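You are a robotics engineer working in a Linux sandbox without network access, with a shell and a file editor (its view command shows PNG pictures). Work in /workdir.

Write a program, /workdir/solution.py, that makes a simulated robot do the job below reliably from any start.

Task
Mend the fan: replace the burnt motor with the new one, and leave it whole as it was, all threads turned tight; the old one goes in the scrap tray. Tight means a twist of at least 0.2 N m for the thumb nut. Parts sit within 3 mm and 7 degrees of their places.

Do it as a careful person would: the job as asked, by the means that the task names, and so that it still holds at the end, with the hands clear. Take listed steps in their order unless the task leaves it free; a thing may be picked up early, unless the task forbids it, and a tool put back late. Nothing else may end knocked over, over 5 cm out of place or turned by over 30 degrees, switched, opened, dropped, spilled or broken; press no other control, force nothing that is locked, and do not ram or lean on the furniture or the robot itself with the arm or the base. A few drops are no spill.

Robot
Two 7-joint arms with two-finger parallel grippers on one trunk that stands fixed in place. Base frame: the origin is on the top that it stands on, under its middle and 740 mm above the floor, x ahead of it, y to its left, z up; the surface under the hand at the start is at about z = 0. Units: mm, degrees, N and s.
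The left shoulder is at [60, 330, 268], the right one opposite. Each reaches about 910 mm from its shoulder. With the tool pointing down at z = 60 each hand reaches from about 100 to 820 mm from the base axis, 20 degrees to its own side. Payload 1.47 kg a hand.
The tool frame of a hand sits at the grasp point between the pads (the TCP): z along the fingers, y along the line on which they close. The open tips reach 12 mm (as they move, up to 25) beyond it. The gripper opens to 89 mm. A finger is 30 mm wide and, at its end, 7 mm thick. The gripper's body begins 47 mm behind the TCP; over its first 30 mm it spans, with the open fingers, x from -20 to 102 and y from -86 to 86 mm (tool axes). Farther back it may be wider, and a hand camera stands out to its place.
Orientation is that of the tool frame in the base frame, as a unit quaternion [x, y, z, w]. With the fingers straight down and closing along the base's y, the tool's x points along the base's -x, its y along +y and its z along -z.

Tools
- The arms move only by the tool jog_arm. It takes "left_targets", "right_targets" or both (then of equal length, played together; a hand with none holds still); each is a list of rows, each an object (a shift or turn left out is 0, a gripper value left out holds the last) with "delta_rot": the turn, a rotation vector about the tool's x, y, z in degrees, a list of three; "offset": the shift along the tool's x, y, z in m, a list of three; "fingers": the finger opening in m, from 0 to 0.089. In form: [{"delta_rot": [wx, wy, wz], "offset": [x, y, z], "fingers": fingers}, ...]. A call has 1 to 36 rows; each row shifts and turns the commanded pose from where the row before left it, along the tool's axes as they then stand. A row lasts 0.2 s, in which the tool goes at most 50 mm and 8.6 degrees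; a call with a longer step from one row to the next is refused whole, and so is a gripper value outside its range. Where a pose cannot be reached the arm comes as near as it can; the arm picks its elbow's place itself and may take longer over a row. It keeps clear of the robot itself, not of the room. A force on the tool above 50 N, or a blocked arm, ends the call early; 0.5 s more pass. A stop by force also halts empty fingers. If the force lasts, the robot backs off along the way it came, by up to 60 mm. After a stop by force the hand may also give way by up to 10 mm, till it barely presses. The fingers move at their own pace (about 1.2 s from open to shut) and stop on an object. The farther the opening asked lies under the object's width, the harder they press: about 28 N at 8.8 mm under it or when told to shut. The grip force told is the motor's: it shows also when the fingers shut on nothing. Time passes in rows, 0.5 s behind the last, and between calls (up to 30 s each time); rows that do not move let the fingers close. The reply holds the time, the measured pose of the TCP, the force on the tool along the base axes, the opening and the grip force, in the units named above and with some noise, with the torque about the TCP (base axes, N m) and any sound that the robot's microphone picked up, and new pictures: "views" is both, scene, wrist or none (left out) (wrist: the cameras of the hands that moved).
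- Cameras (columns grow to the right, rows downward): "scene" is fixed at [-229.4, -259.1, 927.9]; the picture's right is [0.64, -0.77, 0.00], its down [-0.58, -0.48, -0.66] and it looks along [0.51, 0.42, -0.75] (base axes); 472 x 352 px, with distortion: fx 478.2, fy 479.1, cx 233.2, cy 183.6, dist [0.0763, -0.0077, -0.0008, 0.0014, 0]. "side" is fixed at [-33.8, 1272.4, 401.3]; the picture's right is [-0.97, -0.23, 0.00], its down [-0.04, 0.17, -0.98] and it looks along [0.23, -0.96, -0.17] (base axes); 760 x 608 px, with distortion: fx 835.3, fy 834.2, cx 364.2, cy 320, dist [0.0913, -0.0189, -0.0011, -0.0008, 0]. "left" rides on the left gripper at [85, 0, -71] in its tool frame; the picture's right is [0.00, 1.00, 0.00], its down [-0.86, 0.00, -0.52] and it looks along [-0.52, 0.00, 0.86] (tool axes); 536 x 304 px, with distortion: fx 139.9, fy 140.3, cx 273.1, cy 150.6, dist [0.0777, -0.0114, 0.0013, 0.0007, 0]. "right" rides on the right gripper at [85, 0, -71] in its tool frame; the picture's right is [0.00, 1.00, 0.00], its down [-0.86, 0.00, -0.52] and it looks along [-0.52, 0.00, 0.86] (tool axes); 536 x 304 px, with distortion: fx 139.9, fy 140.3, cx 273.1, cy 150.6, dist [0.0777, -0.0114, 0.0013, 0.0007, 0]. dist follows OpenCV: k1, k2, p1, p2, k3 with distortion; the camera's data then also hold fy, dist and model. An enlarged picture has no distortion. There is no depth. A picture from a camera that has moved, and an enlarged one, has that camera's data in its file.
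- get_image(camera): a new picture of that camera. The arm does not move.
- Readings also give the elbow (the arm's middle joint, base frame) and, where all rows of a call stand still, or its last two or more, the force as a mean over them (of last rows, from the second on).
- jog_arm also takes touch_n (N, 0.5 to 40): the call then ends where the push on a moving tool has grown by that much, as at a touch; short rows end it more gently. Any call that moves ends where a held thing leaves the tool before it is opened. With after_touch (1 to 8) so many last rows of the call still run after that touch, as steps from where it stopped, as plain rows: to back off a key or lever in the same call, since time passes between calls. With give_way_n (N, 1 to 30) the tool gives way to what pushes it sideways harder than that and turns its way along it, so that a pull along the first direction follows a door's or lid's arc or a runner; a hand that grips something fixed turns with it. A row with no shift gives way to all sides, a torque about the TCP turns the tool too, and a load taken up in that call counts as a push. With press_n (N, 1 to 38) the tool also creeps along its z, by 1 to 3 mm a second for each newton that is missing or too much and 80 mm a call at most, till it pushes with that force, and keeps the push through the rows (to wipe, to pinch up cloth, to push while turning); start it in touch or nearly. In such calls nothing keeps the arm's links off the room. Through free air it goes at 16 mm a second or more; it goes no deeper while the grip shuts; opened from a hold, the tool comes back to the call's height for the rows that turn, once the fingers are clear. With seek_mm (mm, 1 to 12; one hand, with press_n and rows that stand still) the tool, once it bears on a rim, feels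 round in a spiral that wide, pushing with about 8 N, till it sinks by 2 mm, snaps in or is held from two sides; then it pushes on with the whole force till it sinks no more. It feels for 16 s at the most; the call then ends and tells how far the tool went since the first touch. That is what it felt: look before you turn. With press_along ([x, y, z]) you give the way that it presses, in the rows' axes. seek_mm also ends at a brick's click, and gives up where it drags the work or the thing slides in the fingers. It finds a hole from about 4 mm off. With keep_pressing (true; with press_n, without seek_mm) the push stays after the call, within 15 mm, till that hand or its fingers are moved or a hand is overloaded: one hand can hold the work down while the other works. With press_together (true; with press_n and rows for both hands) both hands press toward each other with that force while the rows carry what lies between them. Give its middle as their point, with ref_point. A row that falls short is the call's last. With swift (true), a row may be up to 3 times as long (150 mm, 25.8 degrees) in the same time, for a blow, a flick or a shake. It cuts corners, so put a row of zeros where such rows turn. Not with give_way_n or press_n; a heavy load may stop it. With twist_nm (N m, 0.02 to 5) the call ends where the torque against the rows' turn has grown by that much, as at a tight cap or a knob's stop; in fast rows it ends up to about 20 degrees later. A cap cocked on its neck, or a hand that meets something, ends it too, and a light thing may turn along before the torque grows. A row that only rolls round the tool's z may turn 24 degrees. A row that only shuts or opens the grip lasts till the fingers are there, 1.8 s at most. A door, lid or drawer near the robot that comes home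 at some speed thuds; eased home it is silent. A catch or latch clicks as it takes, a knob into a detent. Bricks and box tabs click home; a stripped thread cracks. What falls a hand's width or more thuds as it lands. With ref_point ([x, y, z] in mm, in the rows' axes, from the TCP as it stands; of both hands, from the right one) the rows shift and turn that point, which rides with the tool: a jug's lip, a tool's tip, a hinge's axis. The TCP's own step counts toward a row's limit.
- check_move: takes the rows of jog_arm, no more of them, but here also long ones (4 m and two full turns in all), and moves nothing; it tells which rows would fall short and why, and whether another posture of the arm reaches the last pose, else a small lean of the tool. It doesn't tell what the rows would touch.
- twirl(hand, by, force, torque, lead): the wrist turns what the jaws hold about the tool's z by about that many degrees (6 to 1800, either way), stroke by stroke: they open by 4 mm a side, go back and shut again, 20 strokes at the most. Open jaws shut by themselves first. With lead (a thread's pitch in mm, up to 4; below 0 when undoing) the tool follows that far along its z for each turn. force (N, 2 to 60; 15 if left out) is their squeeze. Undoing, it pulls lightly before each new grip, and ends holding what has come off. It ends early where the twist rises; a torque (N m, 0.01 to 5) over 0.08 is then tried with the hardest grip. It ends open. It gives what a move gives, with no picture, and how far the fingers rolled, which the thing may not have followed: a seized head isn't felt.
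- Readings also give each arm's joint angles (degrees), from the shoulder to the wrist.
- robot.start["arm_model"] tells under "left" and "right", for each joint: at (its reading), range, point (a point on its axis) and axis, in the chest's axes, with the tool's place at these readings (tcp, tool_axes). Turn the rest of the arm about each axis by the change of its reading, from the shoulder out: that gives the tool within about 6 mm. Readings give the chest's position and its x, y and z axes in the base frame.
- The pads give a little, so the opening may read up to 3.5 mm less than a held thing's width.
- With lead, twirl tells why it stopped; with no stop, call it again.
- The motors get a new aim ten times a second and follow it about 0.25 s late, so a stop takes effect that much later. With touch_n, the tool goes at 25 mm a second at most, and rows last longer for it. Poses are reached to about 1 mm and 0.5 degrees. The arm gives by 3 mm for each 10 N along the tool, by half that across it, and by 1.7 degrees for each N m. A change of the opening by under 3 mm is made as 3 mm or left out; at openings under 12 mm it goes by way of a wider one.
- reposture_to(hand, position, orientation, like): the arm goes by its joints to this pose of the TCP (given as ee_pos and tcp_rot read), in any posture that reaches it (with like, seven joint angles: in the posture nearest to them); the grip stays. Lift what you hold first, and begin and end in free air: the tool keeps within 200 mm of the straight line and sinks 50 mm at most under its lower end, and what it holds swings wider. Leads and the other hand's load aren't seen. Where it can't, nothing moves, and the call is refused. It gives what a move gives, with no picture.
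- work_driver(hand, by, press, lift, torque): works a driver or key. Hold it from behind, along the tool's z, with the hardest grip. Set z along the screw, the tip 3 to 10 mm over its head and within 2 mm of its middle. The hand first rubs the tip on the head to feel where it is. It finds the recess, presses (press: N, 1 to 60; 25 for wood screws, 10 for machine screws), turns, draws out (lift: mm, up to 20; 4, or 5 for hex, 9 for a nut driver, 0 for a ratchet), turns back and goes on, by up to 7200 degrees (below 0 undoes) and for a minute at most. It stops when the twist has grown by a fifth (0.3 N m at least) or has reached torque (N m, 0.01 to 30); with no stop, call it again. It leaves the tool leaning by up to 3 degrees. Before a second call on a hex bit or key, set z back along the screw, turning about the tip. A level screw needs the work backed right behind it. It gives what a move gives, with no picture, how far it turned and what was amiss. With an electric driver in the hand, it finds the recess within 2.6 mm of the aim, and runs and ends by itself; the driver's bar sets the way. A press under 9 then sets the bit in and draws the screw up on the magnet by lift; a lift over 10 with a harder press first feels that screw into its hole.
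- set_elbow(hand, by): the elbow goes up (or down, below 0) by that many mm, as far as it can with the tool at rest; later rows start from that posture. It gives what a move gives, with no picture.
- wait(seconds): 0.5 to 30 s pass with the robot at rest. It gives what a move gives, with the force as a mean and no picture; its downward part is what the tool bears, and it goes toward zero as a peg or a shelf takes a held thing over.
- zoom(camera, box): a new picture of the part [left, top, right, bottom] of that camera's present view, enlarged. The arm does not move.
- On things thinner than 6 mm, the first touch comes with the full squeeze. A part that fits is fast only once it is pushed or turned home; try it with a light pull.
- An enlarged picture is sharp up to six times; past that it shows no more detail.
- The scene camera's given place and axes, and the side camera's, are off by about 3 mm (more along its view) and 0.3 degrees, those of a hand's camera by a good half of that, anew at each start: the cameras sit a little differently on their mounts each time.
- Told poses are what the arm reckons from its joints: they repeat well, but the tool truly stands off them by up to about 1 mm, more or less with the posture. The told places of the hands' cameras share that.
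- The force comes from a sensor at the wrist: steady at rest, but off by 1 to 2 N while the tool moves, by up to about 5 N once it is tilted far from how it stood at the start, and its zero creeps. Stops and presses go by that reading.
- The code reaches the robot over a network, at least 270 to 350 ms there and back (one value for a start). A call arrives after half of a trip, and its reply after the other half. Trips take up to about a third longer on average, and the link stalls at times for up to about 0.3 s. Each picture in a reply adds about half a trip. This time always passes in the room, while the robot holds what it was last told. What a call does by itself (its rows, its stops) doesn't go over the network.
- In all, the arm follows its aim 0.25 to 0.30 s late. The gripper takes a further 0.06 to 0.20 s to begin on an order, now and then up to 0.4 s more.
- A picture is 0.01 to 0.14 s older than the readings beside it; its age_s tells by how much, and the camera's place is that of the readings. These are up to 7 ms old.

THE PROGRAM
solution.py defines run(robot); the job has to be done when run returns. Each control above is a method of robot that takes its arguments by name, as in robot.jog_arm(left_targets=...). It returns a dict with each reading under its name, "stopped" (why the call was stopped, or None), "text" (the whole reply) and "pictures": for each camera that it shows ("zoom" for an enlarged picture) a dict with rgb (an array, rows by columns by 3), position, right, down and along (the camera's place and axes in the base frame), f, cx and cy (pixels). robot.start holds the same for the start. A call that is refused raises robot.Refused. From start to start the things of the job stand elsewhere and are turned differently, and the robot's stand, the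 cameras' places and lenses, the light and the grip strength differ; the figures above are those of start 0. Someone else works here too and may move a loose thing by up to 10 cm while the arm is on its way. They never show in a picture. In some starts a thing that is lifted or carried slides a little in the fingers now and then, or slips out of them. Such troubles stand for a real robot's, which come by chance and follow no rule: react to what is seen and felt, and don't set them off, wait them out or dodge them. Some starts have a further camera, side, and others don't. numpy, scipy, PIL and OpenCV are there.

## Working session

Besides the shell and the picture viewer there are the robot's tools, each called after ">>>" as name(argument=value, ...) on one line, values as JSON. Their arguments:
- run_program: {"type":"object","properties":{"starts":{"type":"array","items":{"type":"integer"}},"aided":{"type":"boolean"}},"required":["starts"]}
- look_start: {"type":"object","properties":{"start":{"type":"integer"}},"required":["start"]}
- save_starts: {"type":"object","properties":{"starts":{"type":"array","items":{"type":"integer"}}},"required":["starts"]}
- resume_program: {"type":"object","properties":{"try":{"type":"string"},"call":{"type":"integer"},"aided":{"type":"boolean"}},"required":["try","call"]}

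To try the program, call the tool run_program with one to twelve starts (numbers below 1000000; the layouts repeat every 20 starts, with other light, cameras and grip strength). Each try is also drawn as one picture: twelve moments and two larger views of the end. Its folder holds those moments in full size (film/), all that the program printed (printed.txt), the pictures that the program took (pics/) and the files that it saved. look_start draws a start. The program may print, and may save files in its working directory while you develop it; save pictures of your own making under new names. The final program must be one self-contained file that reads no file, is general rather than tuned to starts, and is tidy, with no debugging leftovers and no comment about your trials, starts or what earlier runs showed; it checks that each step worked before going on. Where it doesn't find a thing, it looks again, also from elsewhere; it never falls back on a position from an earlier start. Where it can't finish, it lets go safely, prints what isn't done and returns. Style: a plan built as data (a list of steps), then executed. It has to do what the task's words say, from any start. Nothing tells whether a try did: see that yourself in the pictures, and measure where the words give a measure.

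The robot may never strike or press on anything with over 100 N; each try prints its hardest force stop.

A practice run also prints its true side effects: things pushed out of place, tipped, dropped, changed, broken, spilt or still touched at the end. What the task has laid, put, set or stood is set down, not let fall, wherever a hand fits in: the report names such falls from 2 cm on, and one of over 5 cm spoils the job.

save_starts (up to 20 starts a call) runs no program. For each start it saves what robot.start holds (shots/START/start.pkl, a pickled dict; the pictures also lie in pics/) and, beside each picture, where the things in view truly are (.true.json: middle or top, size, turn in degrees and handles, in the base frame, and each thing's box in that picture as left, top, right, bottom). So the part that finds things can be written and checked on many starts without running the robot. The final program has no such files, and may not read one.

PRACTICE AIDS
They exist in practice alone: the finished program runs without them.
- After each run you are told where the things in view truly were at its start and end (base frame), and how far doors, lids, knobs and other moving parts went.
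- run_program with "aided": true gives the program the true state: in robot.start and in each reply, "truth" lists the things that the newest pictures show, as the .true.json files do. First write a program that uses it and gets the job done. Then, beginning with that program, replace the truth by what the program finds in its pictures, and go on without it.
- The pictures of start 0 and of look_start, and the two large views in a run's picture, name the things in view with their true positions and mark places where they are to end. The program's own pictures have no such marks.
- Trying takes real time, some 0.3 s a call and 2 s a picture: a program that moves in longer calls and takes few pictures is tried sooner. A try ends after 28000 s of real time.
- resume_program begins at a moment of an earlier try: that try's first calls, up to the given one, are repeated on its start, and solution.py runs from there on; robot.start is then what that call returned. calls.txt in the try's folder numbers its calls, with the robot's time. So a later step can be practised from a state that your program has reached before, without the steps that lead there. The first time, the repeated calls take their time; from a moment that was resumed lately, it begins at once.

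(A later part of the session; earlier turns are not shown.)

```bash
cd /workdir; wc -l src/*.py; grep -n "def \|^class " src/f_job.py src/e_room.py src/d_arm.py
```

```text
   199 src/a_geometry.py
   190 src/b_shapes.py
   329 src/c_vision.py
   260 src/d_arm.py
   272 src/e_room.py
   821 src/f_job.py
  2071 total
src/f_job.py:10:class Finder:
src/f_job.py:13:    def __init__(self, room):
src/f_job.py:17:    def covers(self, arm, *but):
src/f_job.py:21:    def confirm(self, arm, thing, guess, play=8.0):
src/f_job.py:32:    def candidates(self, chart, thing):
src/f_job.py:41:    def search(self, arms, chart, thing):
src/f_job.py:52:    def overviews(self):
src/f_job.py:66:    def survey(self, missing):
src/f_job.py:74:    def note_walls(self, chart):
src/f_job.py:84:    def check(self, arm, thing):
src/f_job.py:97:    def watch(self, arm):
src/f_job.py:107:    def bare_places(self, arm, rest):
src/f_job.py:122:    def check_grip(self, arm):
src/f_job.py:137:    def sits(self, arm, part):
src/f_job.py:149:    def viewpoints(self, point):
src/f_job.py:165:    def look_round(self, point, margin):
src/f_job.py:173:    def sweep(self, views, part, point, reach):
src/f_job.py:178:    def leads(self, part):
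src/f_job.py:193:    def may_lie(self, views, part, pose):
src/f_job.py:202:    def match(self, views, part, point, reach):
src/f_job.py:206:        def rated(guess):
src/f_job.py:230:    def examine(self, part, point):
src/f_job.py:245:    def check_neighbours(self, part, views):
src/f_job.py:254:    def note_fallen(self, part, pose):
src/f_job.py:270:    def hunt(self, part):
src/f_job.py:278:class Strokes:
src/f_job.py:281:    def __init__(self, arm, nut, sense):
src/f_job.py:286:    def rolled(self):
src/f_job.py:289:    def open_at(self, rolled):
src/f_job.py:293:    def regrip(self, bear_down=0.0):
src/f_job.py:307:    def turn(self, angle, pace, twist=None):
src/f_job.py:317:    def undo(self):
src/f_job.py:330:    def run_down(self):
src/f_job.py:338:    def tighten(self):
src/f_job.py:357:class Job:
src/f_job.py:360:    def __init__(self, robot):
src/f_job.py:370:    def carrier(self):
src/f_job.py:375:    def survey(self, *things):
src/f_job.py:380:    def calibrate(self, frame):
src/f_job.py:394:    def look_into_fan(self):
src/f_job.py:404:    def note_yaw(self, part):
src/f_job.py:416:    def note_layout(self, *parts):
src/f_job.py:433:    def reach(self, part, places=(), arms=None):
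src/f_job.py:466:    def nudge(self, part):
src/f_job.py:483:    def grasp(self, arm, part):
src/f_job.py:491:    def release(self, arm, place):
src/f_job.py:497:    def rise(self, arm):
src/f_job.py:504:    def pick_up(self, part, places=()):
src/f_job.py:509:    def carry(self, places):
src/f_job.py:519:    def lower(self, arm, place, where):
src/f_job.py:537:    def park(self, part):
src/f_job.py:546:    def recover(self, part):
src/f_job.py:558:    def fetch(self, part, places):
src/f_job.py:571:    def hold_down(self, part):
src/f_job.py:588:    def end_hold(self, arm):
src/f_job.py:595:    def pull(self, part, places=()):
src/f_job.py:611:    def take_off(self, part):
src/f_job.py:618:    def lift_off(self, arm, nut):
src/f_job.py:634:    def unscrew(self, nut):
src/f_job.py:639:    def scrap(self, motor):
src/f_job.py:657:    def ease_in(self, arm, tool, rest_at):
src/f_job.py:676:    def offer(self, part, rest_at=0.0):
src/f_job.py:697:    def leave(self, arm, part):
src/f_job.py:704:    def put_in(self, part):
src/f_job.py:710:    def snap_on(self, part):
src/f_job.py:726:    def screw_on(self, nut):
src/f_job.py:742:    def clear_hands(self):
src/f_job.py:748:    def back_off(self):
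src/f_job.py:758:    def carry_out(self, step, names):
src/f_job.py:778:    def give_up(self):
src/f_job.py:810:def run(robot):
src/e_room.py:15:def above(pose):
src/e_room.py:19:def drawn(tool, distance):
src/e_room.py:25:class Room:
src/e_room.py:28:    def __init__(self, arms, things):
src/e_room.py:33:    def other(self, arm):
src/e_room.py:36:    def note(self, thing, pose):
src/e_room.py:43:    def seat(self, part):
src/e_room.py:46:    def sunk(self, shape, pose):
src/e_room.py:51:    def loose_parts(self):
src/e_room.py:54:    def bodies(self, *but):
src/e_room.py:58:    def station(self, arm):
src/e_room.py:62:    def rest_station(self, arm):
src/e_room.py:69:    def obstacles(self, arm, *but):
src/e_room.py:73:    def elbow_room(self, arm, joints, beside):
src/e_room.py:87:    def strain(self, arm, joints):
src/e_room.py:94:    def postures(self, arm, poses):
src/e_room.py:103:    def cost(self, arm, poses, opening, but=None):
src/e_room.py:116:    def way(self, part, place, grip):
src/e_room.py:123:    def best_place(self, part, places, arm, grip, for_later=False):
src/e_room.py:138:    def best_grip(self, part, onward=(), arms=None):
src/e_room.py:154:    def best_nudge(self, part):
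src/e_room.py:175:    def best_hold(self, part):
src/e_room.py:200:    def is_clear(self, arm, start, end, ends):
src/e_room.py:214:    def routes(self, arm, end):
src/e_room.py:239:    def take_posture(self, arm, end, pose):
src/e_room.py:252:    def go(self, arm, *poses):
src/e_room.py:260:    def travel(self, arm, *poses):
src/e_room.py:265:    def rest(self, arm):
src/d_arm.py:5:class Trouble(Exception):
src/d_arm.py:9:class Refused(Trouble):
src/d_arm.py:13:class Slipped(Trouble):
src/d_arm.py:17:class Moved(Trouble):
src/d_arm.py:21:class Missing(Trouble):
src/d_arm.py:25:class Link:
src/d_arm.py:28:    def __init__(self, robot):
src/d_arm.py:31:    def call(self, control, **arguments):
src/d_arm.py:40:class Arm:
src/d_arm.py:45:    def __init__(self, link, side):
src/d_arm.py:62:    def read(self, name):
src/d_arm.py:66:    def pose(self):
src/d_arm.py:70:    def joints(self):
src/d_arm.py:74:    def force(self):
src/d_arm.py:78:    def twist(self):
src/d_arm.py:83:    def opening(self):
src/d_arm.py:87:    def holds(self):
src/d_arm.py:90:    def bodies(self, pose):
src/d_arm.py:97:    def forward(self, joints):
src/d_arm.py:108:    def solve(self, joints, goal, free=np.ones(7)):
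src/d_arm.py:121:    def postures(self, goal):
src/d_arm.py:135:    def slack(self, joints):
src/d_arm.py:140:    def tool_poses(self, joints):
src/d_arm.py:143:    def skeleton(self, joints):
src/d_arm.py:156:    def command(self, control, **arguments):
src/d_arm.py:170:    def jog(self, rows, **options):
src/d_arm.py:173:    def rows(self, goal, step, turn=8.0):
src/d_arm.py:185:    def move(self, goal, step=40.0, turn=8.0, touch=None, twist=None):
src/d_arm.py:200:    def settle(self, goal):
src/d_arm.py:211:    def can_move(self, goal):
src/d_arm.py:215:    def swing(self, goal, joints):
src/d_arm.py:226:    def set_fingers(self, opening):
src/d_arm.py:230:    def push(self, force, rounds=5, until=None):
src/d_arm.py:242:    def seek(self):
src/d_arm.py:247:    def look(self, points=None, margin=0.0):
```

```bash
cd /workdir; sed -n 145,276p src/f_job.py
```

```text
        return seated > max(0.55, astray - 0.12)

    # Parts that have fallen

    def viewpoints(self, point):
        """The arm that best looks at a point, and two poses for it that show the point from different sides."""
        covers, choices = self.room.bodies(self.leaflet) + [(MAST, Pose()), (COLUMNS, Pose())], []
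        near = point + circle(8, 8, count=6)
        for arm in self.room.arms:
            poses = [hand_down([*point[:2], HOVER], yaw) * Pose([x, y, 0]) for yaw in range(0, 360, 30)
                     for x, y in ((0, 0), (70, 0), (20, -110), (20, 110))]
            eyes = np.array([(pose * arm.lens_tool.inverse)(arm.lens.eye) for pose in poses])
            hidden = [np.any([body.hides(at.inverse(near), at.inverse(eye)) for body, at in covers], 0) for eye in eyes]
            costs = (np.array([self.room.cost(arm, [pose], arm.opening) for pose in poses]) + 20 * np.mean(hidden, 1)
                     + np.linalg.norm(eyes - point, axis=1) / 25 + 2 * bool(arm.station) + 10 * bool(arm.load))
            pairs = costs + costs[:, None] + np.maximum(0, 260 - np.linalg.norm(eyes - eyes[:, None], axis=2)) / 4
            choices.append((pairs.min(), arm, [poses[k] for k in np.unravel_index(pairs.argmin(), pairs.shape)]))
        cost, arm, poses = min(choices, key=first)
        return arm, sorted(poses, key=lambda pose: np.linalg.norm(arm.pose.turn_to(pose))) if cost < np.inf else []

    def look_round(self, point, margin):
        arm, poses = self.viewpoints(point)
        views = []
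        for pose in poses:
            self.room.travel(arm, pose)
            views.append(arm.look(point + [[0, 0, -20], [0, 0, 20]], margin))
        return views

    def sweep(self, views, part, point, reach):
        known, blinds = self.room.bodies(self.leaflet), [(LEAFLET, self.leaflet.pose), (MAST, Pose())]
        poses = sweep(views, [view.strays(known, blinds) for view in views], part.shape, point, reach) if views else []
        return (pose for pose in poses if self.may_lie(views, part, pose))

    def leads(self, part):
        """Points near which a lost part may lie: first round where it was last, then on the whole table."""
        shape, known = part.shape, self.room.bodies(self.leaflet) + [(MAST, Pose()), (COLUMNS, Pose())]
        last = part.pose(shape.middle) * [1, 1, 0]
        views = self.look_round(last, 200)
        swept = distinct((pose(shape.middle) for pose in self.sweep(views, part, last, 200)), np.array, 40)
        for chart in chain([Chart(views, last[:2] - 220, last[:2] + 220, 2)] * bool(views), self.overviews()):
            patches = (point for score, point in (chart.patches(part.colour) if part.colour else ()) if score > 0.1
                       and min(body.distance(pose.inverse(point)) for body, pose in known) > 3)
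            for _ in range(2):
                yield from islice(swept, 1)
                yield from islice(patches, 1)
            yield from (pose(shape.middle) for pose in islice(self.candidates(chart, part), 1))
            yield last

    def may_lie(self, views, part, pose):
        """Whether a part would rest on something in this pose, and the views show its colour there."""
        shape = part.shape
        borne = shape.lowest(pose) < 8 or gap([(shape, pose)], self.room.bodies()) < 8
        if not borne or not part.colour:
            return borne
        body = pose(shape.colours.get(part.colour, (shape.points + shape.middle) / 2) * 0.8 + shape.middle * 0.2)
        return np.mean([view.sample(view.colour(part.colour), view.project(body)[None]) for view in views]) > 0.2

    def match(self, views, part, point, reach):
        """The pose near a point in which some views best show a part, and the share of its edges that agree."""
        shape, covers, seat = part.shape, self.room.bodies(self.leaflet), self.room.seat(part)

        def rated(guess):
            pose, score = fit(views, shape, guess, [3, 3, 3, *[np.degrees(3 / shape.size)] * 3], covers)
            sunk, edges = self.room.sunk(shape, pose), len(agreement(views, shape, pose, covers))
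            if sunk > 10 or not self.may_lie(views, part, pose):
                return -np.inf, pose, 0.0
            return score - max(0, sunk - 2) / 35 + np.log1p(edges) / 15, pose, score

        guesses = list(islice(distinct(self.sweep(views, part, point, reach),
                                       lambda pose: pose([[0, 0, -10], [0, 0, 20]]), 9), 16))
        if np.linalg.norm((seat.t - point)[:2]) < reach + shape.radius:
            guesses += [seat, seat.raised(THREAD)]
        found = sorted(map(rated, guesses), key=first)[-3:]
        found += [rated(pose) for _, pose, _ in found]
        _, pose, score = max(found, key=first, default=(0, None, 0))
        if score and abs(wrap(pose.lean, 180)) < 15:        # it may well lie flat, on the mat or the frame's plate
            righting = unit(np.cross(pose.R[:, 2], [0, 0, 1])) * wrap(pose.lean, 180)
            level = moved(pose, np.r_[0, 0, 0, righting], pose(shape.middle))
            for ground in (0, 6):
                guess = level.raised(ground - shape.lowest(level))
                flat, flat_score = fit(views, shape, guess, [8, 8, 0, 0, 0, 4], covers)
                if flat_score > score - 0.05 and abs(self.room.sunk(shape, flat)) < 1:
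                    return flat, flat_score
        return pose, score

    def examine(self, part, point):
        """Look closely at a lead, and if the part is there, note how it lies.  A doubtful find gets a second look."""
        reach = 35 + part.shape.size / 2
        for enough in (0.75, 0.65):
            views = self.look_round(point, reach + part.shape.size)
            pose, score = self.match(views, part, point, reach)
            if score < 0.5:
                break
            before, point = point, pose(part.shape.middle)
            if score > enough and np.linalg.norm((point - before)[:2]) < 30:
                self.note_fallen(part, pose)
                self.check_neighbours(part, views)
                return True
        return False

    def check_neighbours(self, part, views):
        """See that a part that has fallen has not knocked another one aside."""
        for other in self.room.loose_parts():
            body, covers = (other.shape, other.pose), self.room.bodies(self.leaflet, other)
            if (other is not part and gap([(part.shape, part.pose)], [body]) < 8
                    and fit(views, *body, [3, 3, 0, 0, 0, 3], covers)[1] < 0.45):
                other.place = "lost"
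                raise Moved(f"the {other.name} has been knocked aside")

    def note_fallen(self, part, pose):
        shape, off = part.shape, self.room.seat(part).inverse * pose
        in_tray = (np.abs(self.room.things["tray"].pose.inverse(pose(shape.points))) < [62, 73, 90]).all()
        if shape.period == 1:
            pose = leaning(pose.t, pose.heading, pose.lean)
        if (np.linalg.norm(off.t[:2]) < 3 and off.t[2] < (THREAD + 3 if part.sweep else 2) and off.lean < 7
                and abs(wrap(off.yaw, shape.period)) < 6):
            part.place = "fan"
        elif in_tray and shape is BURNT_MOTOR:
            part.place = "tray"
        elif pose.lean < 8 and pose.t[2] < 2.5:
            part.place, pose = "table", upright(*pose.t[:2], 0, pose.yaw)
        else:
            part.place = "astray"
        self.room.note(part, pose)

    def hunt(self, part):
        """Find a part that has fallen or been moved, however it lies."""
        if not any(self.examine(part, point) for point in distinct(self.leads(part), itemgetter(slice(2)), 20)):
            raise Missing(f"the {part.name} is not to be found")


# ------------------------------------------------------------------------------------- threads
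```

```bash
cd /workdir; sed -n 357,821p src/f_job.py
```

```text
class Job:
    """The steps of the plan.  Each goes on from the state it finds, so it can be begun again."""

    def __init__(self, robot):
        link = Link(robot)
        self.arms = [Arm(link, side) for side in ("left", "right")]
        self.things = list_things()
        self.frame = self.things["frame"]
        self.room = Room(self.arms, self.things)
        self.finder = Finder(self.room)
        self.working = None         # the arm that is at work, and the tool pose it is making for

    @property
    def carrier(self):
        return next((arm for arm in self.arms if arm.load), None)

    # Getting to know the table and the fan

    def survey(self, *things):
        for arm in self.arms:
            arm.move(arm.aim.at_height(max(HIGH, arm.aim.t[2])))
        self.finder.survey(things)

    def calibrate(self, frame):
        """Learn how each camera sits on its hand, by looking at the fan from two sides."""
        for arm in self.arms:
            poses = [hand_down(frame.pose([0, 0, HOVER + 25]), yaw) for yaw in range(0, 360, 15)]
            costs = np.array([self.room.cost(arm, [pose], arm.opening) for pose in poses])
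            best = np.argmin(costs + np.roll(costs, -12))
            views = []
            for pose in (poses[best], poses[(best + 12) % 24]):
                self.room.travel(arm, pose)
                self.finder.check(arm, frame)
                views.append(arm.look(frame.pose(FRAME.points), margin=8))
            arm.mount, pose = calibrate(views, FRAME, frame.pose)
            self.room.note(frame, pose)

    def look_into_fan(self):
        """A close view of the fan from above, and the arm that took it."""
        options = [(self.room.cost(arm, [pose], arm.opening) + 3 * bool(arm.station), arm, pose) for arm in self.arms
                   for pose in (hand_down(self.frame.pose([0, 0, HOVER]), yaw) for yaw in range(0, 360, 30))]
        _, arm, pose = min(options, key=first)
        self.working = arm, pose
        self.room.travel(arm, pose)
        self.finder.check(arm, self.frame)
        return [arm.look(self.frame.pose(circle(70, 55)), margin=8)], arm

    def note_yaw(self, part):
        """See how a part is turned in the fan."""
        views, arm = self.look_into_fan()
        covers = self.finder.covers(arm, part)
        fits = [fit(views, part.shape, part.pose * upright(yaw=yaw), [1, 1, 0, 0, 0, 8], covers)
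                for yaw in range(0, part.shape.period, 12)]
        pose, score = max(fits, key=itemgetter(1))
        if score < 0.4:
            raise Trouble(f"the {part.name} is not seen in the fan")
        part.seat = upright(*part.seat.t, pose.yaw - self.frame.pose.yaw)
        self.room.note(self.frame, self.frame.pose)

    def note_layout(self, *parts):
        """The frame looks the same from its four sides; the parts in it tell which is which."""
        views, _ = self.look_into_fan()
        scores = {}
        for turn in range(0, 360, 90):
            bodies = [(part.shape, self.frame.pose * upright(yaw=turn) * part.seat) for part in parts]
            scores[turn] = np.mean([fit(views, *body, [1, 1, 0, 0, 0, 1], [b for b in bodies if b is not body])[1]
                                    for body in bodies])
        turn = max(scores, key=scores.get)
        if scores[turn] < 0.5:
            raise Trouble("the parts in the fan are not seen")
        for name in ("wheel", "guard"):
            self.things[name].seat = upright(yaw=-turn) * self.things[name].seat
        self.room.note(self.frame, self.frame.pose * upright(yaw=turn))

    # Taking hold and letting go

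    def reach(self, part, places=(), arms=None):
        """Bring an open hand round a part, in a grip that also suits the places it will go to."""
        _, arm, grip = self.room.best_grip(part, places, arms)
        if arm is None:
            if part.place != "fan":
                self.nudge(part)
            raise Trouble(f"no hand can get at the {part.name}")
        self.working, arm.grip = (arm, grip.tool(part.pose)), grip
        if grip.makeshift and part.place == "table":
            looker, poses = self.finder.viewpoints(part.pose(part.shape.middle))
            for pose in poses[:1]:
                self.room.travel(looker, pose)
                self.finder.check(looker, part)
        self.room.travel(arm, *self.room.way(part, part.pose, grip))
        arm.set_fingers(grip.opening)
        if not arm.can_move(grip.tool(part.pose)):
            raise Trouble(f"the {arm.side} hand cannot go down to the {part.name}")
        if part.place == "fan":
            self.finder.check(arm, self.frame)
        elif not grip.makeshift:
            self.finder.check(arm, part)
            arm.settle(grip.tool(part.pose).at_height(125))
            self.finder.check(arm, part)
        tool = grip.tool(part.pose)
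        arm.settle(drawn(tool, 45 if grip.makeshift else min(part.shape.high[2] + 10, 75)))
        if arm.move(tool, step=4, touch=6):
            if arm.pose.t[2] > tool.t[2] + 2.5:
                part.place = "lost"
                raise Trouble(f"the fingers met something on their way to the {part.name}")
            tool = tool.at_height(arm.pose.t[2] + 1)
        arm.settle(tool)
        return arm

    def nudge(self, part):
        """Move a part gently along with shut fingers, so that it comes to lie another way."""
        _, arm, poses = self.room.best_nudge(part)
        try:
            if arm:
                self.working, start, stroke = (arm, poses[0]), poses[2], poses[0].t - poses[2].t
                self.room.travel(arm, *poses)
                arm.set_fingers(0)
                arm.move(start.at_height(max(140, start.t[2] + 20)), step=20)
                if not (arm.move(start.raised(12), step=5, touch=4)
                        or arm.move(start, step=1.5, touch=4) and arm.pose.t[2] > start.t[2] + 8):
                    arm.move(arm.aim.shifted(stroke), step=2, touch=9)
                    arm.move(arm.aim.shifted(-5 * unit(stroke)).raised(5))
                self.rise(arm)
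        finally:
            part.place = "lost"

    def grasp(self, arm, part):
        held = arm.grip.pose
        arm.grip.pose = held.shifted((arm.pose.inverse(part.pose.t) - held.t) * [1, 0, 1])
        arm.set_fingers(0)
        arm.load, part.place = (part, "hand") if arm.holds else (None, "lost")
        if not arm.load:
            raise Trouble(f"the fingers missed the {part.name}")

    def release(self, arm, place):
        part, arm.load = arm.load, None
        part.place = place
        self.room.note(part, arm.pose * arm.grip.pose)
        arm.set_fingers(arm.grip.opening)

    def rise(self, arm):
        """Go up to the height of travel; as long as the hand is among things, stop at any touch."""
        if arm.pose.t[2] < HOVER - 3:
            if arm.move(drawn(arm.aim, np.clip(140 - arm.pose.t[2], 12, 45)), step=4, touch=12):
                raise Trouble(f"the {arm.side} hand is caught")
            arm.move(above(arm.aim), step=20)

    def pick_up(self, part, places=()):
        arm = self.reach(part, places)
        self.grasp(arm, part)
        self.rise(arm)

    def carry(self, places):
        """Bring the load above the best of these places."""
        arm = self.carrier
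        _, place = self.room.best_place(arm.load, places, arm, arm.grip)
        if place is None:
            raise Trouble(f"the {arm.load.name} cannot be brought to its place")
        self.working = arm, arm.grip.tool(place)
        self.room.travel(arm, *self.room.way(arm.load, place, arm.grip))
        return arm, place

    def lower(self, arm, place, where):
        """Set the load down from above place, by touch."""
        part = arm.load
        if not arm.grip.makeshift:
            self.finder.check_grip(arm)
        tool = arm.grip.tool(place)
        if not arm.can_move(tool):
            raise Trouble(f"the {arm.side} hand cannot go down there")
        arm.move(tool.raised(45), step=25)
        touched = arm.move(tool.raised(12), step=5, touch=4) or arm.move(tool.raised(-8), step=1.5, touch=2.5)
        if not touched or arm.pose.t[2] > tool.t[2] + (25 if arm.grip.makeshift else 11):
            raise Trouble(f"the {part.name} did not come to stand")
        self.release(arm, "lost" if arm.grip.makeshift else where)
        part.pose = place
        self.rise(arm)
        if part.place == where:
            self.finder.check(arm, part)

    def park(self, part):
        """Put the part that is in the hand down on the mat, as near to upright as the grip allows."""
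        arm = self.carrier
        places = (self.room.best_place(part, self.finder.bare_places(arm, rest), arm, arm.grip, rest.lean < 1)[1]
                  for rest in part.rests(arm.grip) or [Pose()])
        _, place = self.carry(list(islice(filter(None, places), 1)))
        self.finder.watch(arm)
        self.lower(arm, place, "table")

    def recover(self, part):
        """Find a part that is lost, and get one that lies or is held anyhow to stand on the mat."""
        for _ in range(6):
            if part.place == "lost":
                self.finder.hunt(part)
            if part.place == "astray":
                self.pick_up(part)
            if part.place != "hand" or not self.carrier.grip.makeshift:
                return
            self.park(part)
        raise Trouble(f"the {part.name} will not stand")

    def fetch(self, part, places):
        """Get a part into a hand, in a grip that suits one of these places.  Where it stands
        awkwardly for that, it is first put down somewhere else."""
        for _ in range(3):
            if part.place == "table":
                self.pick_up(part, places)
            arm = self.carrier
            if not arm.grip.makeshift and self.room.best_place(part, places, arm, arm.grip)[1]:
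                return
            self.park(part)
            self.recover(part)
        raise Trouble(f"no grip suits the {part.name}")

    def hold_down(self, part):
        """Hold the frame down with one hand, so that the other can pull a part off."""
        arm, way = self.room.best_hold(part)
        self.working = arm, self.frame.pose * way[0]
        self.room.travel(arm, *(self.frame.pose * pose for pose in way))
        arm.set_fingers(0)
        self.finder.check(arm, self.frame)
        tool, *way = (self.frame.pose * pose for pose in way)
        arm.move(way[0], step=25)
        arm.way_back = [tool.raised(10), *way]
        if (arm.move(tool.raised(8), step=5, touch=5) or not arm.move(tool.raised(-5), step=1.5, touch=3)
                or abs(arm.pose.t[2] - tool.t[2]) > 5):
            raise Trouble("the fingers did not come to bear on the frame")
        arm.push(np.array([0, 0, 35.0]))
        arm.station = arm.joints, arm.pose
        return arm

    def end_hold(self, arm):
        way, arm.way_back = arm.way_back, []
        for pose, step in zip(way, (4, 15, 30)):
            arm.move(pose, step=step)

    # Taking the fan apart

    def pull(self, part, places=()):
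        """Draw a part straight up out of the fan."""
        holder = self.hold_down(part) if part.tight else None
        arm = self.reach(part, places, [self.room.other(holder)] if holder else None)
        self.grasp(arm, part)
        if holder:
            arm.move(arm.aim.raised(22), step=1.5)
        elif arm.move(arm.aim.raised(part.lead), step=2.5, touch=9):
            arm.push(np.zeros(3))
            self.release(arm, "fan")
            part.tight = True
            raise Trouble(f"the {part.name} sits tight")
        self.rise(arm)
        if holder:
            self.end_hold(holder)

    def take_off(self, part):
        if part.place == "fan":
            self.pull(part)
        if part.place == "hand":
            self.park(part)
        self.recover(part)

    def lift_off(self, arm, nut):
        """Undo the nut that a hand stands round, and lift it off its stud."""
        if nut.turns < 1:       # one that has only just met its thread jams, unless it is first turned on a little
            nut.turns, strokes = max(nut.turns, 0), Strokes(arm, nut, 1)
            strokes.turn(180, 8, twist=0.1)
            strokes.open_at(0)
        Strokes(arm, nut, -1).undo()
        arm.move(arm.aim.raised(THREAD))
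        nut.pose = nut.pose.raised(THREAD)
        self.grasp(arm, nut)
        if arm.move(arm.aim.raised(nut.lead), step=1, touch=4):
            self.release(arm, "fan")
            nut.turns = 0.5
            raise Trouble(f"the {nut.name} is still on its thread")
        self.rise(arm)

    def unscrew(self, nut):
        if nut.place == "fan":
            self.lift_off(self.reach(nut), nut)
        self.take_off(nut)

    def scrap(self, motor):
        tray = self.things["tray"]
        spots = sorted(product((-22, 0, 22), repeat=2), key=np.linalg.norm)
        places = [upright(x, y, 4, yaw) for x, y in spots for yaw in range(0, 360, 45)]
        places = [tray.pose * place for place in places if gap([(motor.shape, place.raised(10))], [(TRAY, Pose())]) > 8]
        if motor.place == "fan":
            self.pull(motor, places)
        if motor.place != "tray":
            self.fetch(motor, places)
            arm, place = self.carry(places)
            inside = tray.pose.inverse * place
            self.finder.check(arm, tray)
            self.lower(arm, tray.pose * inside, "tray")
        if motor.place != "tray":
            raise Moved(f"the {motor.name} may not lie in the tray")

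    # Building it up again

    def ease_in(self, arm, tool, rest_at):
        """Lower the load till it bears, at most rest_at mm above its seat.  Where it is held up sooner, it is
        first pressed a little and left to slide in, and then moved round.  Tells whether it has got there."""
        idle, heights = arm.force, [np.inf]
        for _ in range(8):
            if not arm.move(arm.aim.at_height(tool.t[2] - 5), step=2, touch=4):
                break
            arm.push(idle + [0, 0, 8], rounds=3)
            heights.append(arm.pose.t[2])
            if heights[-1] < tool.t[2] + rest_at + 2:
                arm.push(idle, rounds=2)
                return True
            if heights[-1] > heights[-2] - 0.5:
                arm.seek()
                if arm.pose.t[2] > heights[-1] - 1:
                    break
            arm.push(idle, rounds=1)
        return False

    def offer(self, part, rest_at=0.0):
        """Bring a part down into the fan till it rests there, rest_at mm above its seat."""
        yaws = part.handlings[0].yaws if part.sweep else [0]
        seats = [self.room.seat(part) * upright(yaw=yaw) for yaw in yaws]
        self.fetch(part, seats)
        arm, seat = self.carry(seats)
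        seat = self.frame.pose.inverse * seat
        for _ in range(2):
            self.finder.check(arm, self.frame)
            self.finder.check_grip(arm)
            tool = arm.grip.tool(self.frame.pose * seat)
            if arm.grip.makeshift:
                raise Slipped(f"the {part.name} lies askew in the fingers")
            if not arm.can_move(tool):
                raise Trouble(f"the {arm.side} hand cannot go down into the fan")
            arm.settle(tool.raised(part.lead + 12))
            if self.ease_in(arm, tool, rest_at):
                return arm, tool
            self.rise(arm)
        raise Trouble(f"the {part.name} does not go into its place")

    def leave(self, arm, part):
        """Draw the open hand back from a part in the fan, and see that it sits there."""
        self.rise(arm)
        if not self.finder.sits(arm, part):
            part.place = "lost"
            raise Trouble(f"the {part.name} is not seen in its place")

    def put_in(self, part):
        if part.place != "fan":
            arm, _ = self.offer(part)
            self.release(arm, "fan")
            self.leave(arm, part)

    def snap_on(self, part):
        if part.place == "fan":
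            arm = self.reach(part)
            self.grasp(arm, part)
        else:
            arm, _ = self.offer(part, rest_at=5.5)
        for force in (12, 24, 34, 42):
            if arm.push(np.array([0, 0, force]), rounds=2, until="heard"):
                break
        arm.push(np.zeros(3))
        if not arm.move(arm.aim.raised(6), step=0.5, touch=3):
            raise Trouble(f"the {part.name} has not caught")
        arm.push(np.zeros(3))
        self.release(arm, "fan")
        self.leave(arm, part)

    def screw_on(self, nut):
        if nut.place == "fan":
            arm = self.reach(nut)
        else:
            nut.turns = 0
            arm, tool = self.offer(nut, rest_at=THREAD)
            self.release(arm, "fan")
            arm.move(arm.aim.at_height(tool.t[2]), step=2)
        strokes = Strokes(arm, nut, 1)
        if not strokes.run_down():
            strokes.open_at(0)
            self.lift_off(arm, nut)
            raise Trouble(f"the {nut.name} has not taken its thread")
        strokes.tighten()
        self.leave(arm, nut)

    def clear_hands(self):
        for arm in self.arms:
            self.room.rest(arm)

    # Going through the plan

    def back_off(self):
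        """Get both hands up into free air."""
        for arm in sorted(self.arms, key=lambda arm: bool(arm.way_back)):
            if arm.way_back:
                self.end_hold(arm)
            elif arm.pose.t[2] < HOVER - 3:
                if not arm.load and arm.read("gripper_force") > 3:
                    arm.set_fingers(min(89, arm.opening + 14))
                self.rise(arm)

    def carry_out(self, step, names):
        """Do one step, beginning it again where it goes wrong."""
        self.room.failures, patience = [], 9
        while True:
            try:
                self.working = None
                self.back_off()
                for thing in sorted(self.things.values(), key=lambda it: (it.place != "hand", it.place != "lost")):
                    self.recover(thing)
                return step(self, *(self.things[name] for name in names))
            except Trouble as trouble:
                patience -= 3 if isinstance(trouble, Missing) else 1
                if patience <= 0:
                    raise
                print(f"Beginning a step again: {trouble}")
                if self.working and not isinstance(trouble, (Moved, Slipped)):
                    self.room.failures.append(self.working)
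                    if self.carrier:
                        self.carrier.grip.makeshift = True

    def give_up(self):
        """Put down what is held and draw back, as far as that can be done."""
        for action in (self.back_off, lambda: self.carrier and self.park(self.carrier.load), self.clear_hands):
            try:
                action()
            except Trouble as trouble:
                print(f"While drawing back: {trouble}")


PLAN = [
    (Job.survey, "leaflet", "tray", "frame", "new motor"),
    (Job.calibrate, "frame"),
    (Job.take_off, "guard"),
    (Job.note_yaw, "wheel"),
    (Job.take_off, "wheel"),
    (Job.note_layout, "burnt motor", "bridge", "first nut", "second nut"),
    (Job.unscrew, "first nut"),
    (Job.unscrew, "second nut"),
    (Job.take_off, "bridge"),
    (Job.take_off, "grommet"),
    (Job.scrap, "burnt motor"),
    (Job.put_in, "new motor"),
    (Job.put_in, "grommet"),
    (Job.put_in, "bridge"),
    (Job.screw_on, "first nut"),
    (Job.screw_on, "second nut"),
    (Job.put_in, "wheel"),
    (Job.snap_on, "guard"),
    (Job.clear_hands,),
]


def run(robot):
    job = Job(robot)
    for done, (step, *names) in enumerate(PLAN):
        try:
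            job.carry_out(step, names)
        except Trouble as trouble:
            print(f"Giving up: {trouble}")
            job.give_up()
            print("Not done:", "; ".join(f"{step.__name__} {', '.join(names)}".replace("_", " ").strip()
                                         for step, *names in PLAN[done:]))
            return
    print("The fan is mended.")
```

```bash
cd /workdir; sed -n 112,199p src/e_room.py; sed -n 183,246p src/d_arm.py; grep -n "makeshift" src/*.py
```

```text
                return np.inf
            cost += 16 * ((1 - gaps / 25) ** 2).sum() / max(len(poses), 2)
        return cost + self.postures(arm, poses)[1].min(initial=np.inf)

    def way(self, part, place, grip):
        """The poses that a hand takes with a part at some place; the last is the one above, where it arrives."""
        tool = grip.tool(place)
        rolls = (part.sweep, -part.sweep) if part.sweep and np.linalg.norm(place.t - self.seat(part).t) < 1 else ()
        return [tool, *(tool * upright(yaw=roll) for roll in rolls),
                *(drawn(tool, distance) for distance in (20, 45) if grip.makeshift), above(drawn(tool, 45))]

    def best_place(self, part, places, arm, grip, for_later=False):
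        """The (cost, place) at which an arm best holds a part; the places come in order of liking.
        A part that is left there for later should also be easy to fetch."""
        best = (np.inf, None)
        for rank, place in enumerate(places):
            if rank / 20 + 4 < best[0]:
                cost = (rank / 20 + np.linalg.norm(place.t - arm.shoulder) / 300
                        + self.cost(arm, self.way(part, place, grip), grip.opening, part))
                if for_later and cost < best[0]:
                    proper = [handling for handling in part.handlings if not handling.makeshift]
                    left = replace(part, pose=place, place="table", handlings=proper)
                    cost += np.clip(self.best_grip(left, [self.seat(part)])[0] - 20, 0, 2 * DETOUR)
                best = min(best, (cost, place), key=first)
        return best

    def best_grip(self, part, onward=(), arms=None):
        """The (cost, arm, grip) with which a part is best taken and brought to one of the onward places."""
        best = (np.inf, None, None)
        for handling in part.handlings:
            grips = part.grips(handling) if handling.doubt + 1.5 * DETOUR * handling.makeshift < best[0] else ()
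            options = [(handling.doubt + 1.5 * DETOUR * grip.makeshift + grip.short / 2 + part.rests(grip)[0].lean / 3
                        + (180 - grip.tool(part.pose).lean) / 5 + bool(arm.station), arm, grip)
                       for grip in grips for arm in arms or self.arms]
            for cost, arm, grip in sorted(options, key=first):
                if cost + 1 < best[0]:
                    cost += self.best_place(part, [part.pose], arm, grip)[0]
                    if cost < best[0] and onward and not grip.makeshift:
                        cost += min(DETOUR, self.best_place(part, onward, arm, grip)[0])
                    best = min(best, (cost, arm, grip), key=first)
        return best

    def best_nudge(self, part):
        """The (cost, arm, poses) with which shut fingers best push a part towards free room, or else drag it
        there by its top.  The poses are the stroke's end, its middle, its start and the one above that."""
        points, middle, best = part.pose(part.shape.points), part.pose(part.shape.middle), (np.inf, None, None)
        top = points[:, 2].max()
        level, crest = min(top - 7, middle[2] + 8), points[points[:, 2] > top - 3]
        for heading in range(0, 360, 20):
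            way = upright(yaw=heading)([1, 0, 0])
            behind = middle - way * (((middle - points[points[:, 2] > level]) @ way).max() + 24)
            front = crest[crest @ way > (crest @ way).max() - 20].mean(0)
            gaps = [gap([(part.shape, part.pose.shifted(way * far).raised(8))], self.bodies(part))
                    for far in (10, 20, 35, 60)]
            crowding = 15 * ((1 - np.array(gaps) / 25) ** 3).sum()
            for (cost, spot, tip), arm, yaw in product(((crowding, behind, level), (crowding + 8, front, top - 4)),
                                                       self.arms, range(heading, heading + 360, 90)):
                if cost < best[0]:
                    start = hand_down([*spot[:2], tip + gripper(0).high[2]], yaw)
                    poses = [start.shifted(70 * way), start.shifted(35 * way), start, above(start)]
                    best = min(best, (cost + self.cost(arm, poses, 0, part), arm, poses), key=first)
        return best

    def best_hold(self, part):
        """The arm that best holds the frame's plate down while the other pulls a part, and the poses
        of its way there in the frame's axes."""
        frame, holds = self.things["frame"], []
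        for (x, y, swing, tilt), mirror, side in product(HOLDS, (-1, 1), range(0, 360, 90)):
            out = upright(yaw=mirror * swing)([0, 1, 0])
            tool = hand_down([mirror * x, y, 6], mirror * swing - 90 * np.sign(tilt), tilt)
            tool = tool * Pose([15 * np.sign(tilt), 0, -24])
            way = [upright(yaw=side) * tool.shifted(out * far).raised(up) for far, up in ((0, 0), (42, 36), (48, 170))]
            poses = [frame.pose * pose for pose in way]
            if poses[-1].t[0] > frame.pose.t[0] - 100:      # not from between the fan and the trunk
                holds += [(self.cost(arm, poses, 0, frame) + max(0, y - 68), arm, way) for arm in self.arms]
        best = (np.inf,)
        for cost, arm, way in sorted(holds, key=first):
            if cost + 3 < best[0]:
                joints, costs = self.postures(arm, [frame.pose * pose for pose in way + way[:1]])
                station, arm.station = arm.station, (joints[costs.argmin()], frame.pose * way[0])
                cost += self.best_grip(part, arms=[self.other(arm)])[0]
                arm.station, best = station, min(best, (cost, arm, way), key=first)
        if best[0] == np.inf:
            raise Trouble("no hand can hold the fan down")
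        return best[1:]

    # Travel

        return rows, at

    def move(self, goal, step=40.0, turn=8.0, touch=None, twist=None):
        """Go in a straight line.  With touch or twist, stop at that force or torque, and tell
        whether it was felt."""
        start, (rows, self.aim) = self.aim, self.rows(goal, step, turn)
        limit = {"touch_n": touch} if touch else {"twist_nm": twist} if twist else {}
        for first in range(0, len(rows), 36):
            stopped = self.jog(rows[first:first + 36], **limit)["stopped"]
            if stopped and (not limit or any(word in stopped for word in ("blocked", "its limit", "left the tool"))):
                raise Trouble(f"the {self.side} arm was stopped: {stopped}")
            if stopped:
                whole, done = (np.r_[pose.t - start.t, start.turn_to(pose)] for pose in (goal, self.pose))
                self.aim = start.towards(goal, done @ whole / (whole @ whole))
                return True
        return False

    def settle(self, goal):
        """Go to a pose in free air and correct what is left."""
        self.move(goal)
        for _ in range(2):
            if np.linalg.norm(self.pose.t - goal.t) < 1.3 and np.linalg.norm(self.pose.turn_to(goal)) < 0.8:
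                return
            self.aim = self.pose
            self.move(goal)
        if np.linalg.norm(self.pose.t - goal.t) > 3:
            raise Trouble(f"the {self.side} hand did not get to its place")

    def can_move(self, goal):
        rows = self.rows(goal, 30)[0][:36]
        return "fall short" not in self.link.call("check_move", **{f"{self.side}_targets": rows})["text"]

    def swing(self, goal, joints):
        """Go to a pose by the joints.  If something is in the way, remember where and come back."""
        for pose, like in ((goal, joints), (self.pose, self.joints)):
            if not self.command("reposture_to", hand=self.side, position=pose.t.tolist(), like=like.tolist(),
                                orientation=Rotation.from_matrix(pose.R).as_quat().tolist())["stopped"]:
                self.aim = pose
                break
            self.bumps = np.vstack([self.bumps, self.joints])
        if self.aim is not goal:
            raise Trouble(f"something is in the {self.side} arm's way")

    def set_fingers(self, opening):
        if abs(opening - self.opening) > 2:
            self.jog([{"fingers": opening / 1000}, {}])

    def push(self, force, rounds=5, until=None):
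        """Bear on what the hand touches till the force on the tool is this one (base axes).
        Ends early, and says so, when the sound named by until is heard."""
        for _ in range(rounds):
            missing = force - self.force
            if np.linalg.norm(missing) < 1 + 0.05 * np.linalg.norm(force):
                break
            self.move(self.aim.shifted(-self.aim.R @ (0.9 * self.GIVE * (missing @ self.aim.R))), step=2.5)
            if until and until in self.link.readings["text"]:
                return True
        return False

    def seek(self):
        """Press the load down lightly and feel round for the place where it sinks in."""
        self.jog([{}, {}], press_n=8, seek_mm=4, press_along=(-self.pose.R[2]).tolist())
        self.aim = self.pose.shifted(-self.pose.R @ (self.GIVE * (self.force @ self.pose.R)))

src/b_shapes.py:95:    makeshift: bool = False     # only good for putting the part down somewhere better
src/b_shapes.py:98:def makeshift(width, point, yaws=Handling.yaws, doubt=3.0, depth=8.0):
src/b_shapes.py:107:    makeshift: bool
src/b_shapes.py:141:        fingers, askew = gripper(round(handling.width)), handling.makeshift or self.place == "astray"
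src/b_shapes.py:145:            if deep.lean < 133 or handling.makeshift and self.place == "fan":
src/b_shapes.py:168:             *(makeshift(46, (x, 0, 17), (0, 180), 4 + abs(x - 10) / 5) for x in (10, 28, -8)),
src/b_shapes.py:169:             makeshift(71, (13.5, 0, 17), (-90, 90), 6), makeshift(31.5, (45, 0, 18), (0, 180), 15, 4),
src/b_shapes.py:170:             makeshift(4, (0, 0, 57), doubt=25))
src/b_shapes.py:171:    grommet = Handling(24.8, (0, 0, 2)), makeshift(24.8, (0, 0, 5), tuple(range(0, 360, 15)))
src/b_shapes.py:174:              *(makeshift(34, (0, y, z), (-90, 90), 3 + abs(y) / 15) for y in (0, -46, 46, -60, 60) for z in (1, 11)))
src/b_shapes.py:175:    wheel = (Handling(18, (0, 0, 19.5)), *(makeshift(18, (0, 0, z), depth=5) for z in (24, 29)),
src/b_shapes.py:176:             *(makeshift(40, upright(yaw=yaw)([49, -8, 8]), (yaw, yaw + 180), 20) for yaw in range(0, 360, 72)))
src/b_shapes.py:177:    guard = (Handling(32, (0, 0, 14)), *(makeshift(32, (0, 0, z), depth=5) for z in (19, 24)),
src/b_shapes.py:178:             *(makeshift(14.7, (x, y, 6), (45 * np.sign(x * y), -135 * np.sign(x * y)), 20) for x, y in CORNERS))
src/e_room.py:121:                *(drawn(tool, distance) for distance in (20, 45) if grip.makeshift), above(drawn(tool, 45))]
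src/e_room.py:132:                    proper = [handling for handling in part.handlings if not handling.makeshift]
src/e_room.py:142:            grips = part.grips(handling) if handling.doubt + 1.5 * DETOUR * handling.makeshift < best[0] else ()
src/e_room.py:143:            options = [(handling.doubt + 1.5 * DETOUR * grip.makeshift + grip.short / 2 + part.rests(grip)[0].lean / 3
src/e_room.py:149:                    if cost < best[0] and onward and not grip.makeshift:
src/f_job.py:133:            arm.grip.makeshift = True
src/f_job.py:441:        if grip.makeshift and part.place == "table":
src/f_job.py:452:        elif not grip.makeshift:
src/f_job.py:457:        arm.settle(drawn(tool, 45 if grip.makeshift else min(part.shape.high[2] + 10, 75)))
src/f_job.py:522:        if not arm.grip.makeshift:
src/f_job.py:529:        if not touched or arm.pose.t[2] > tool.t[2] + (25 if arm.grip.makeshift else 11):
src/f_job.py:531:        self.release(arm, "lost" if arm.grip.makeshift else where)
src/f_job.py:553:            if part.place != "hand" or not self.carrier.grip.makeshift:
src/f_job.py:565:            if not arm.grip.makeshift and self.room.best_place(part, places, arm, arm.grip)[1]:
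src/f_job.py:687:            if arm.grip.makeshift:
src/f_job.py:776:                        self.carrier.grip.makeshift = True
```

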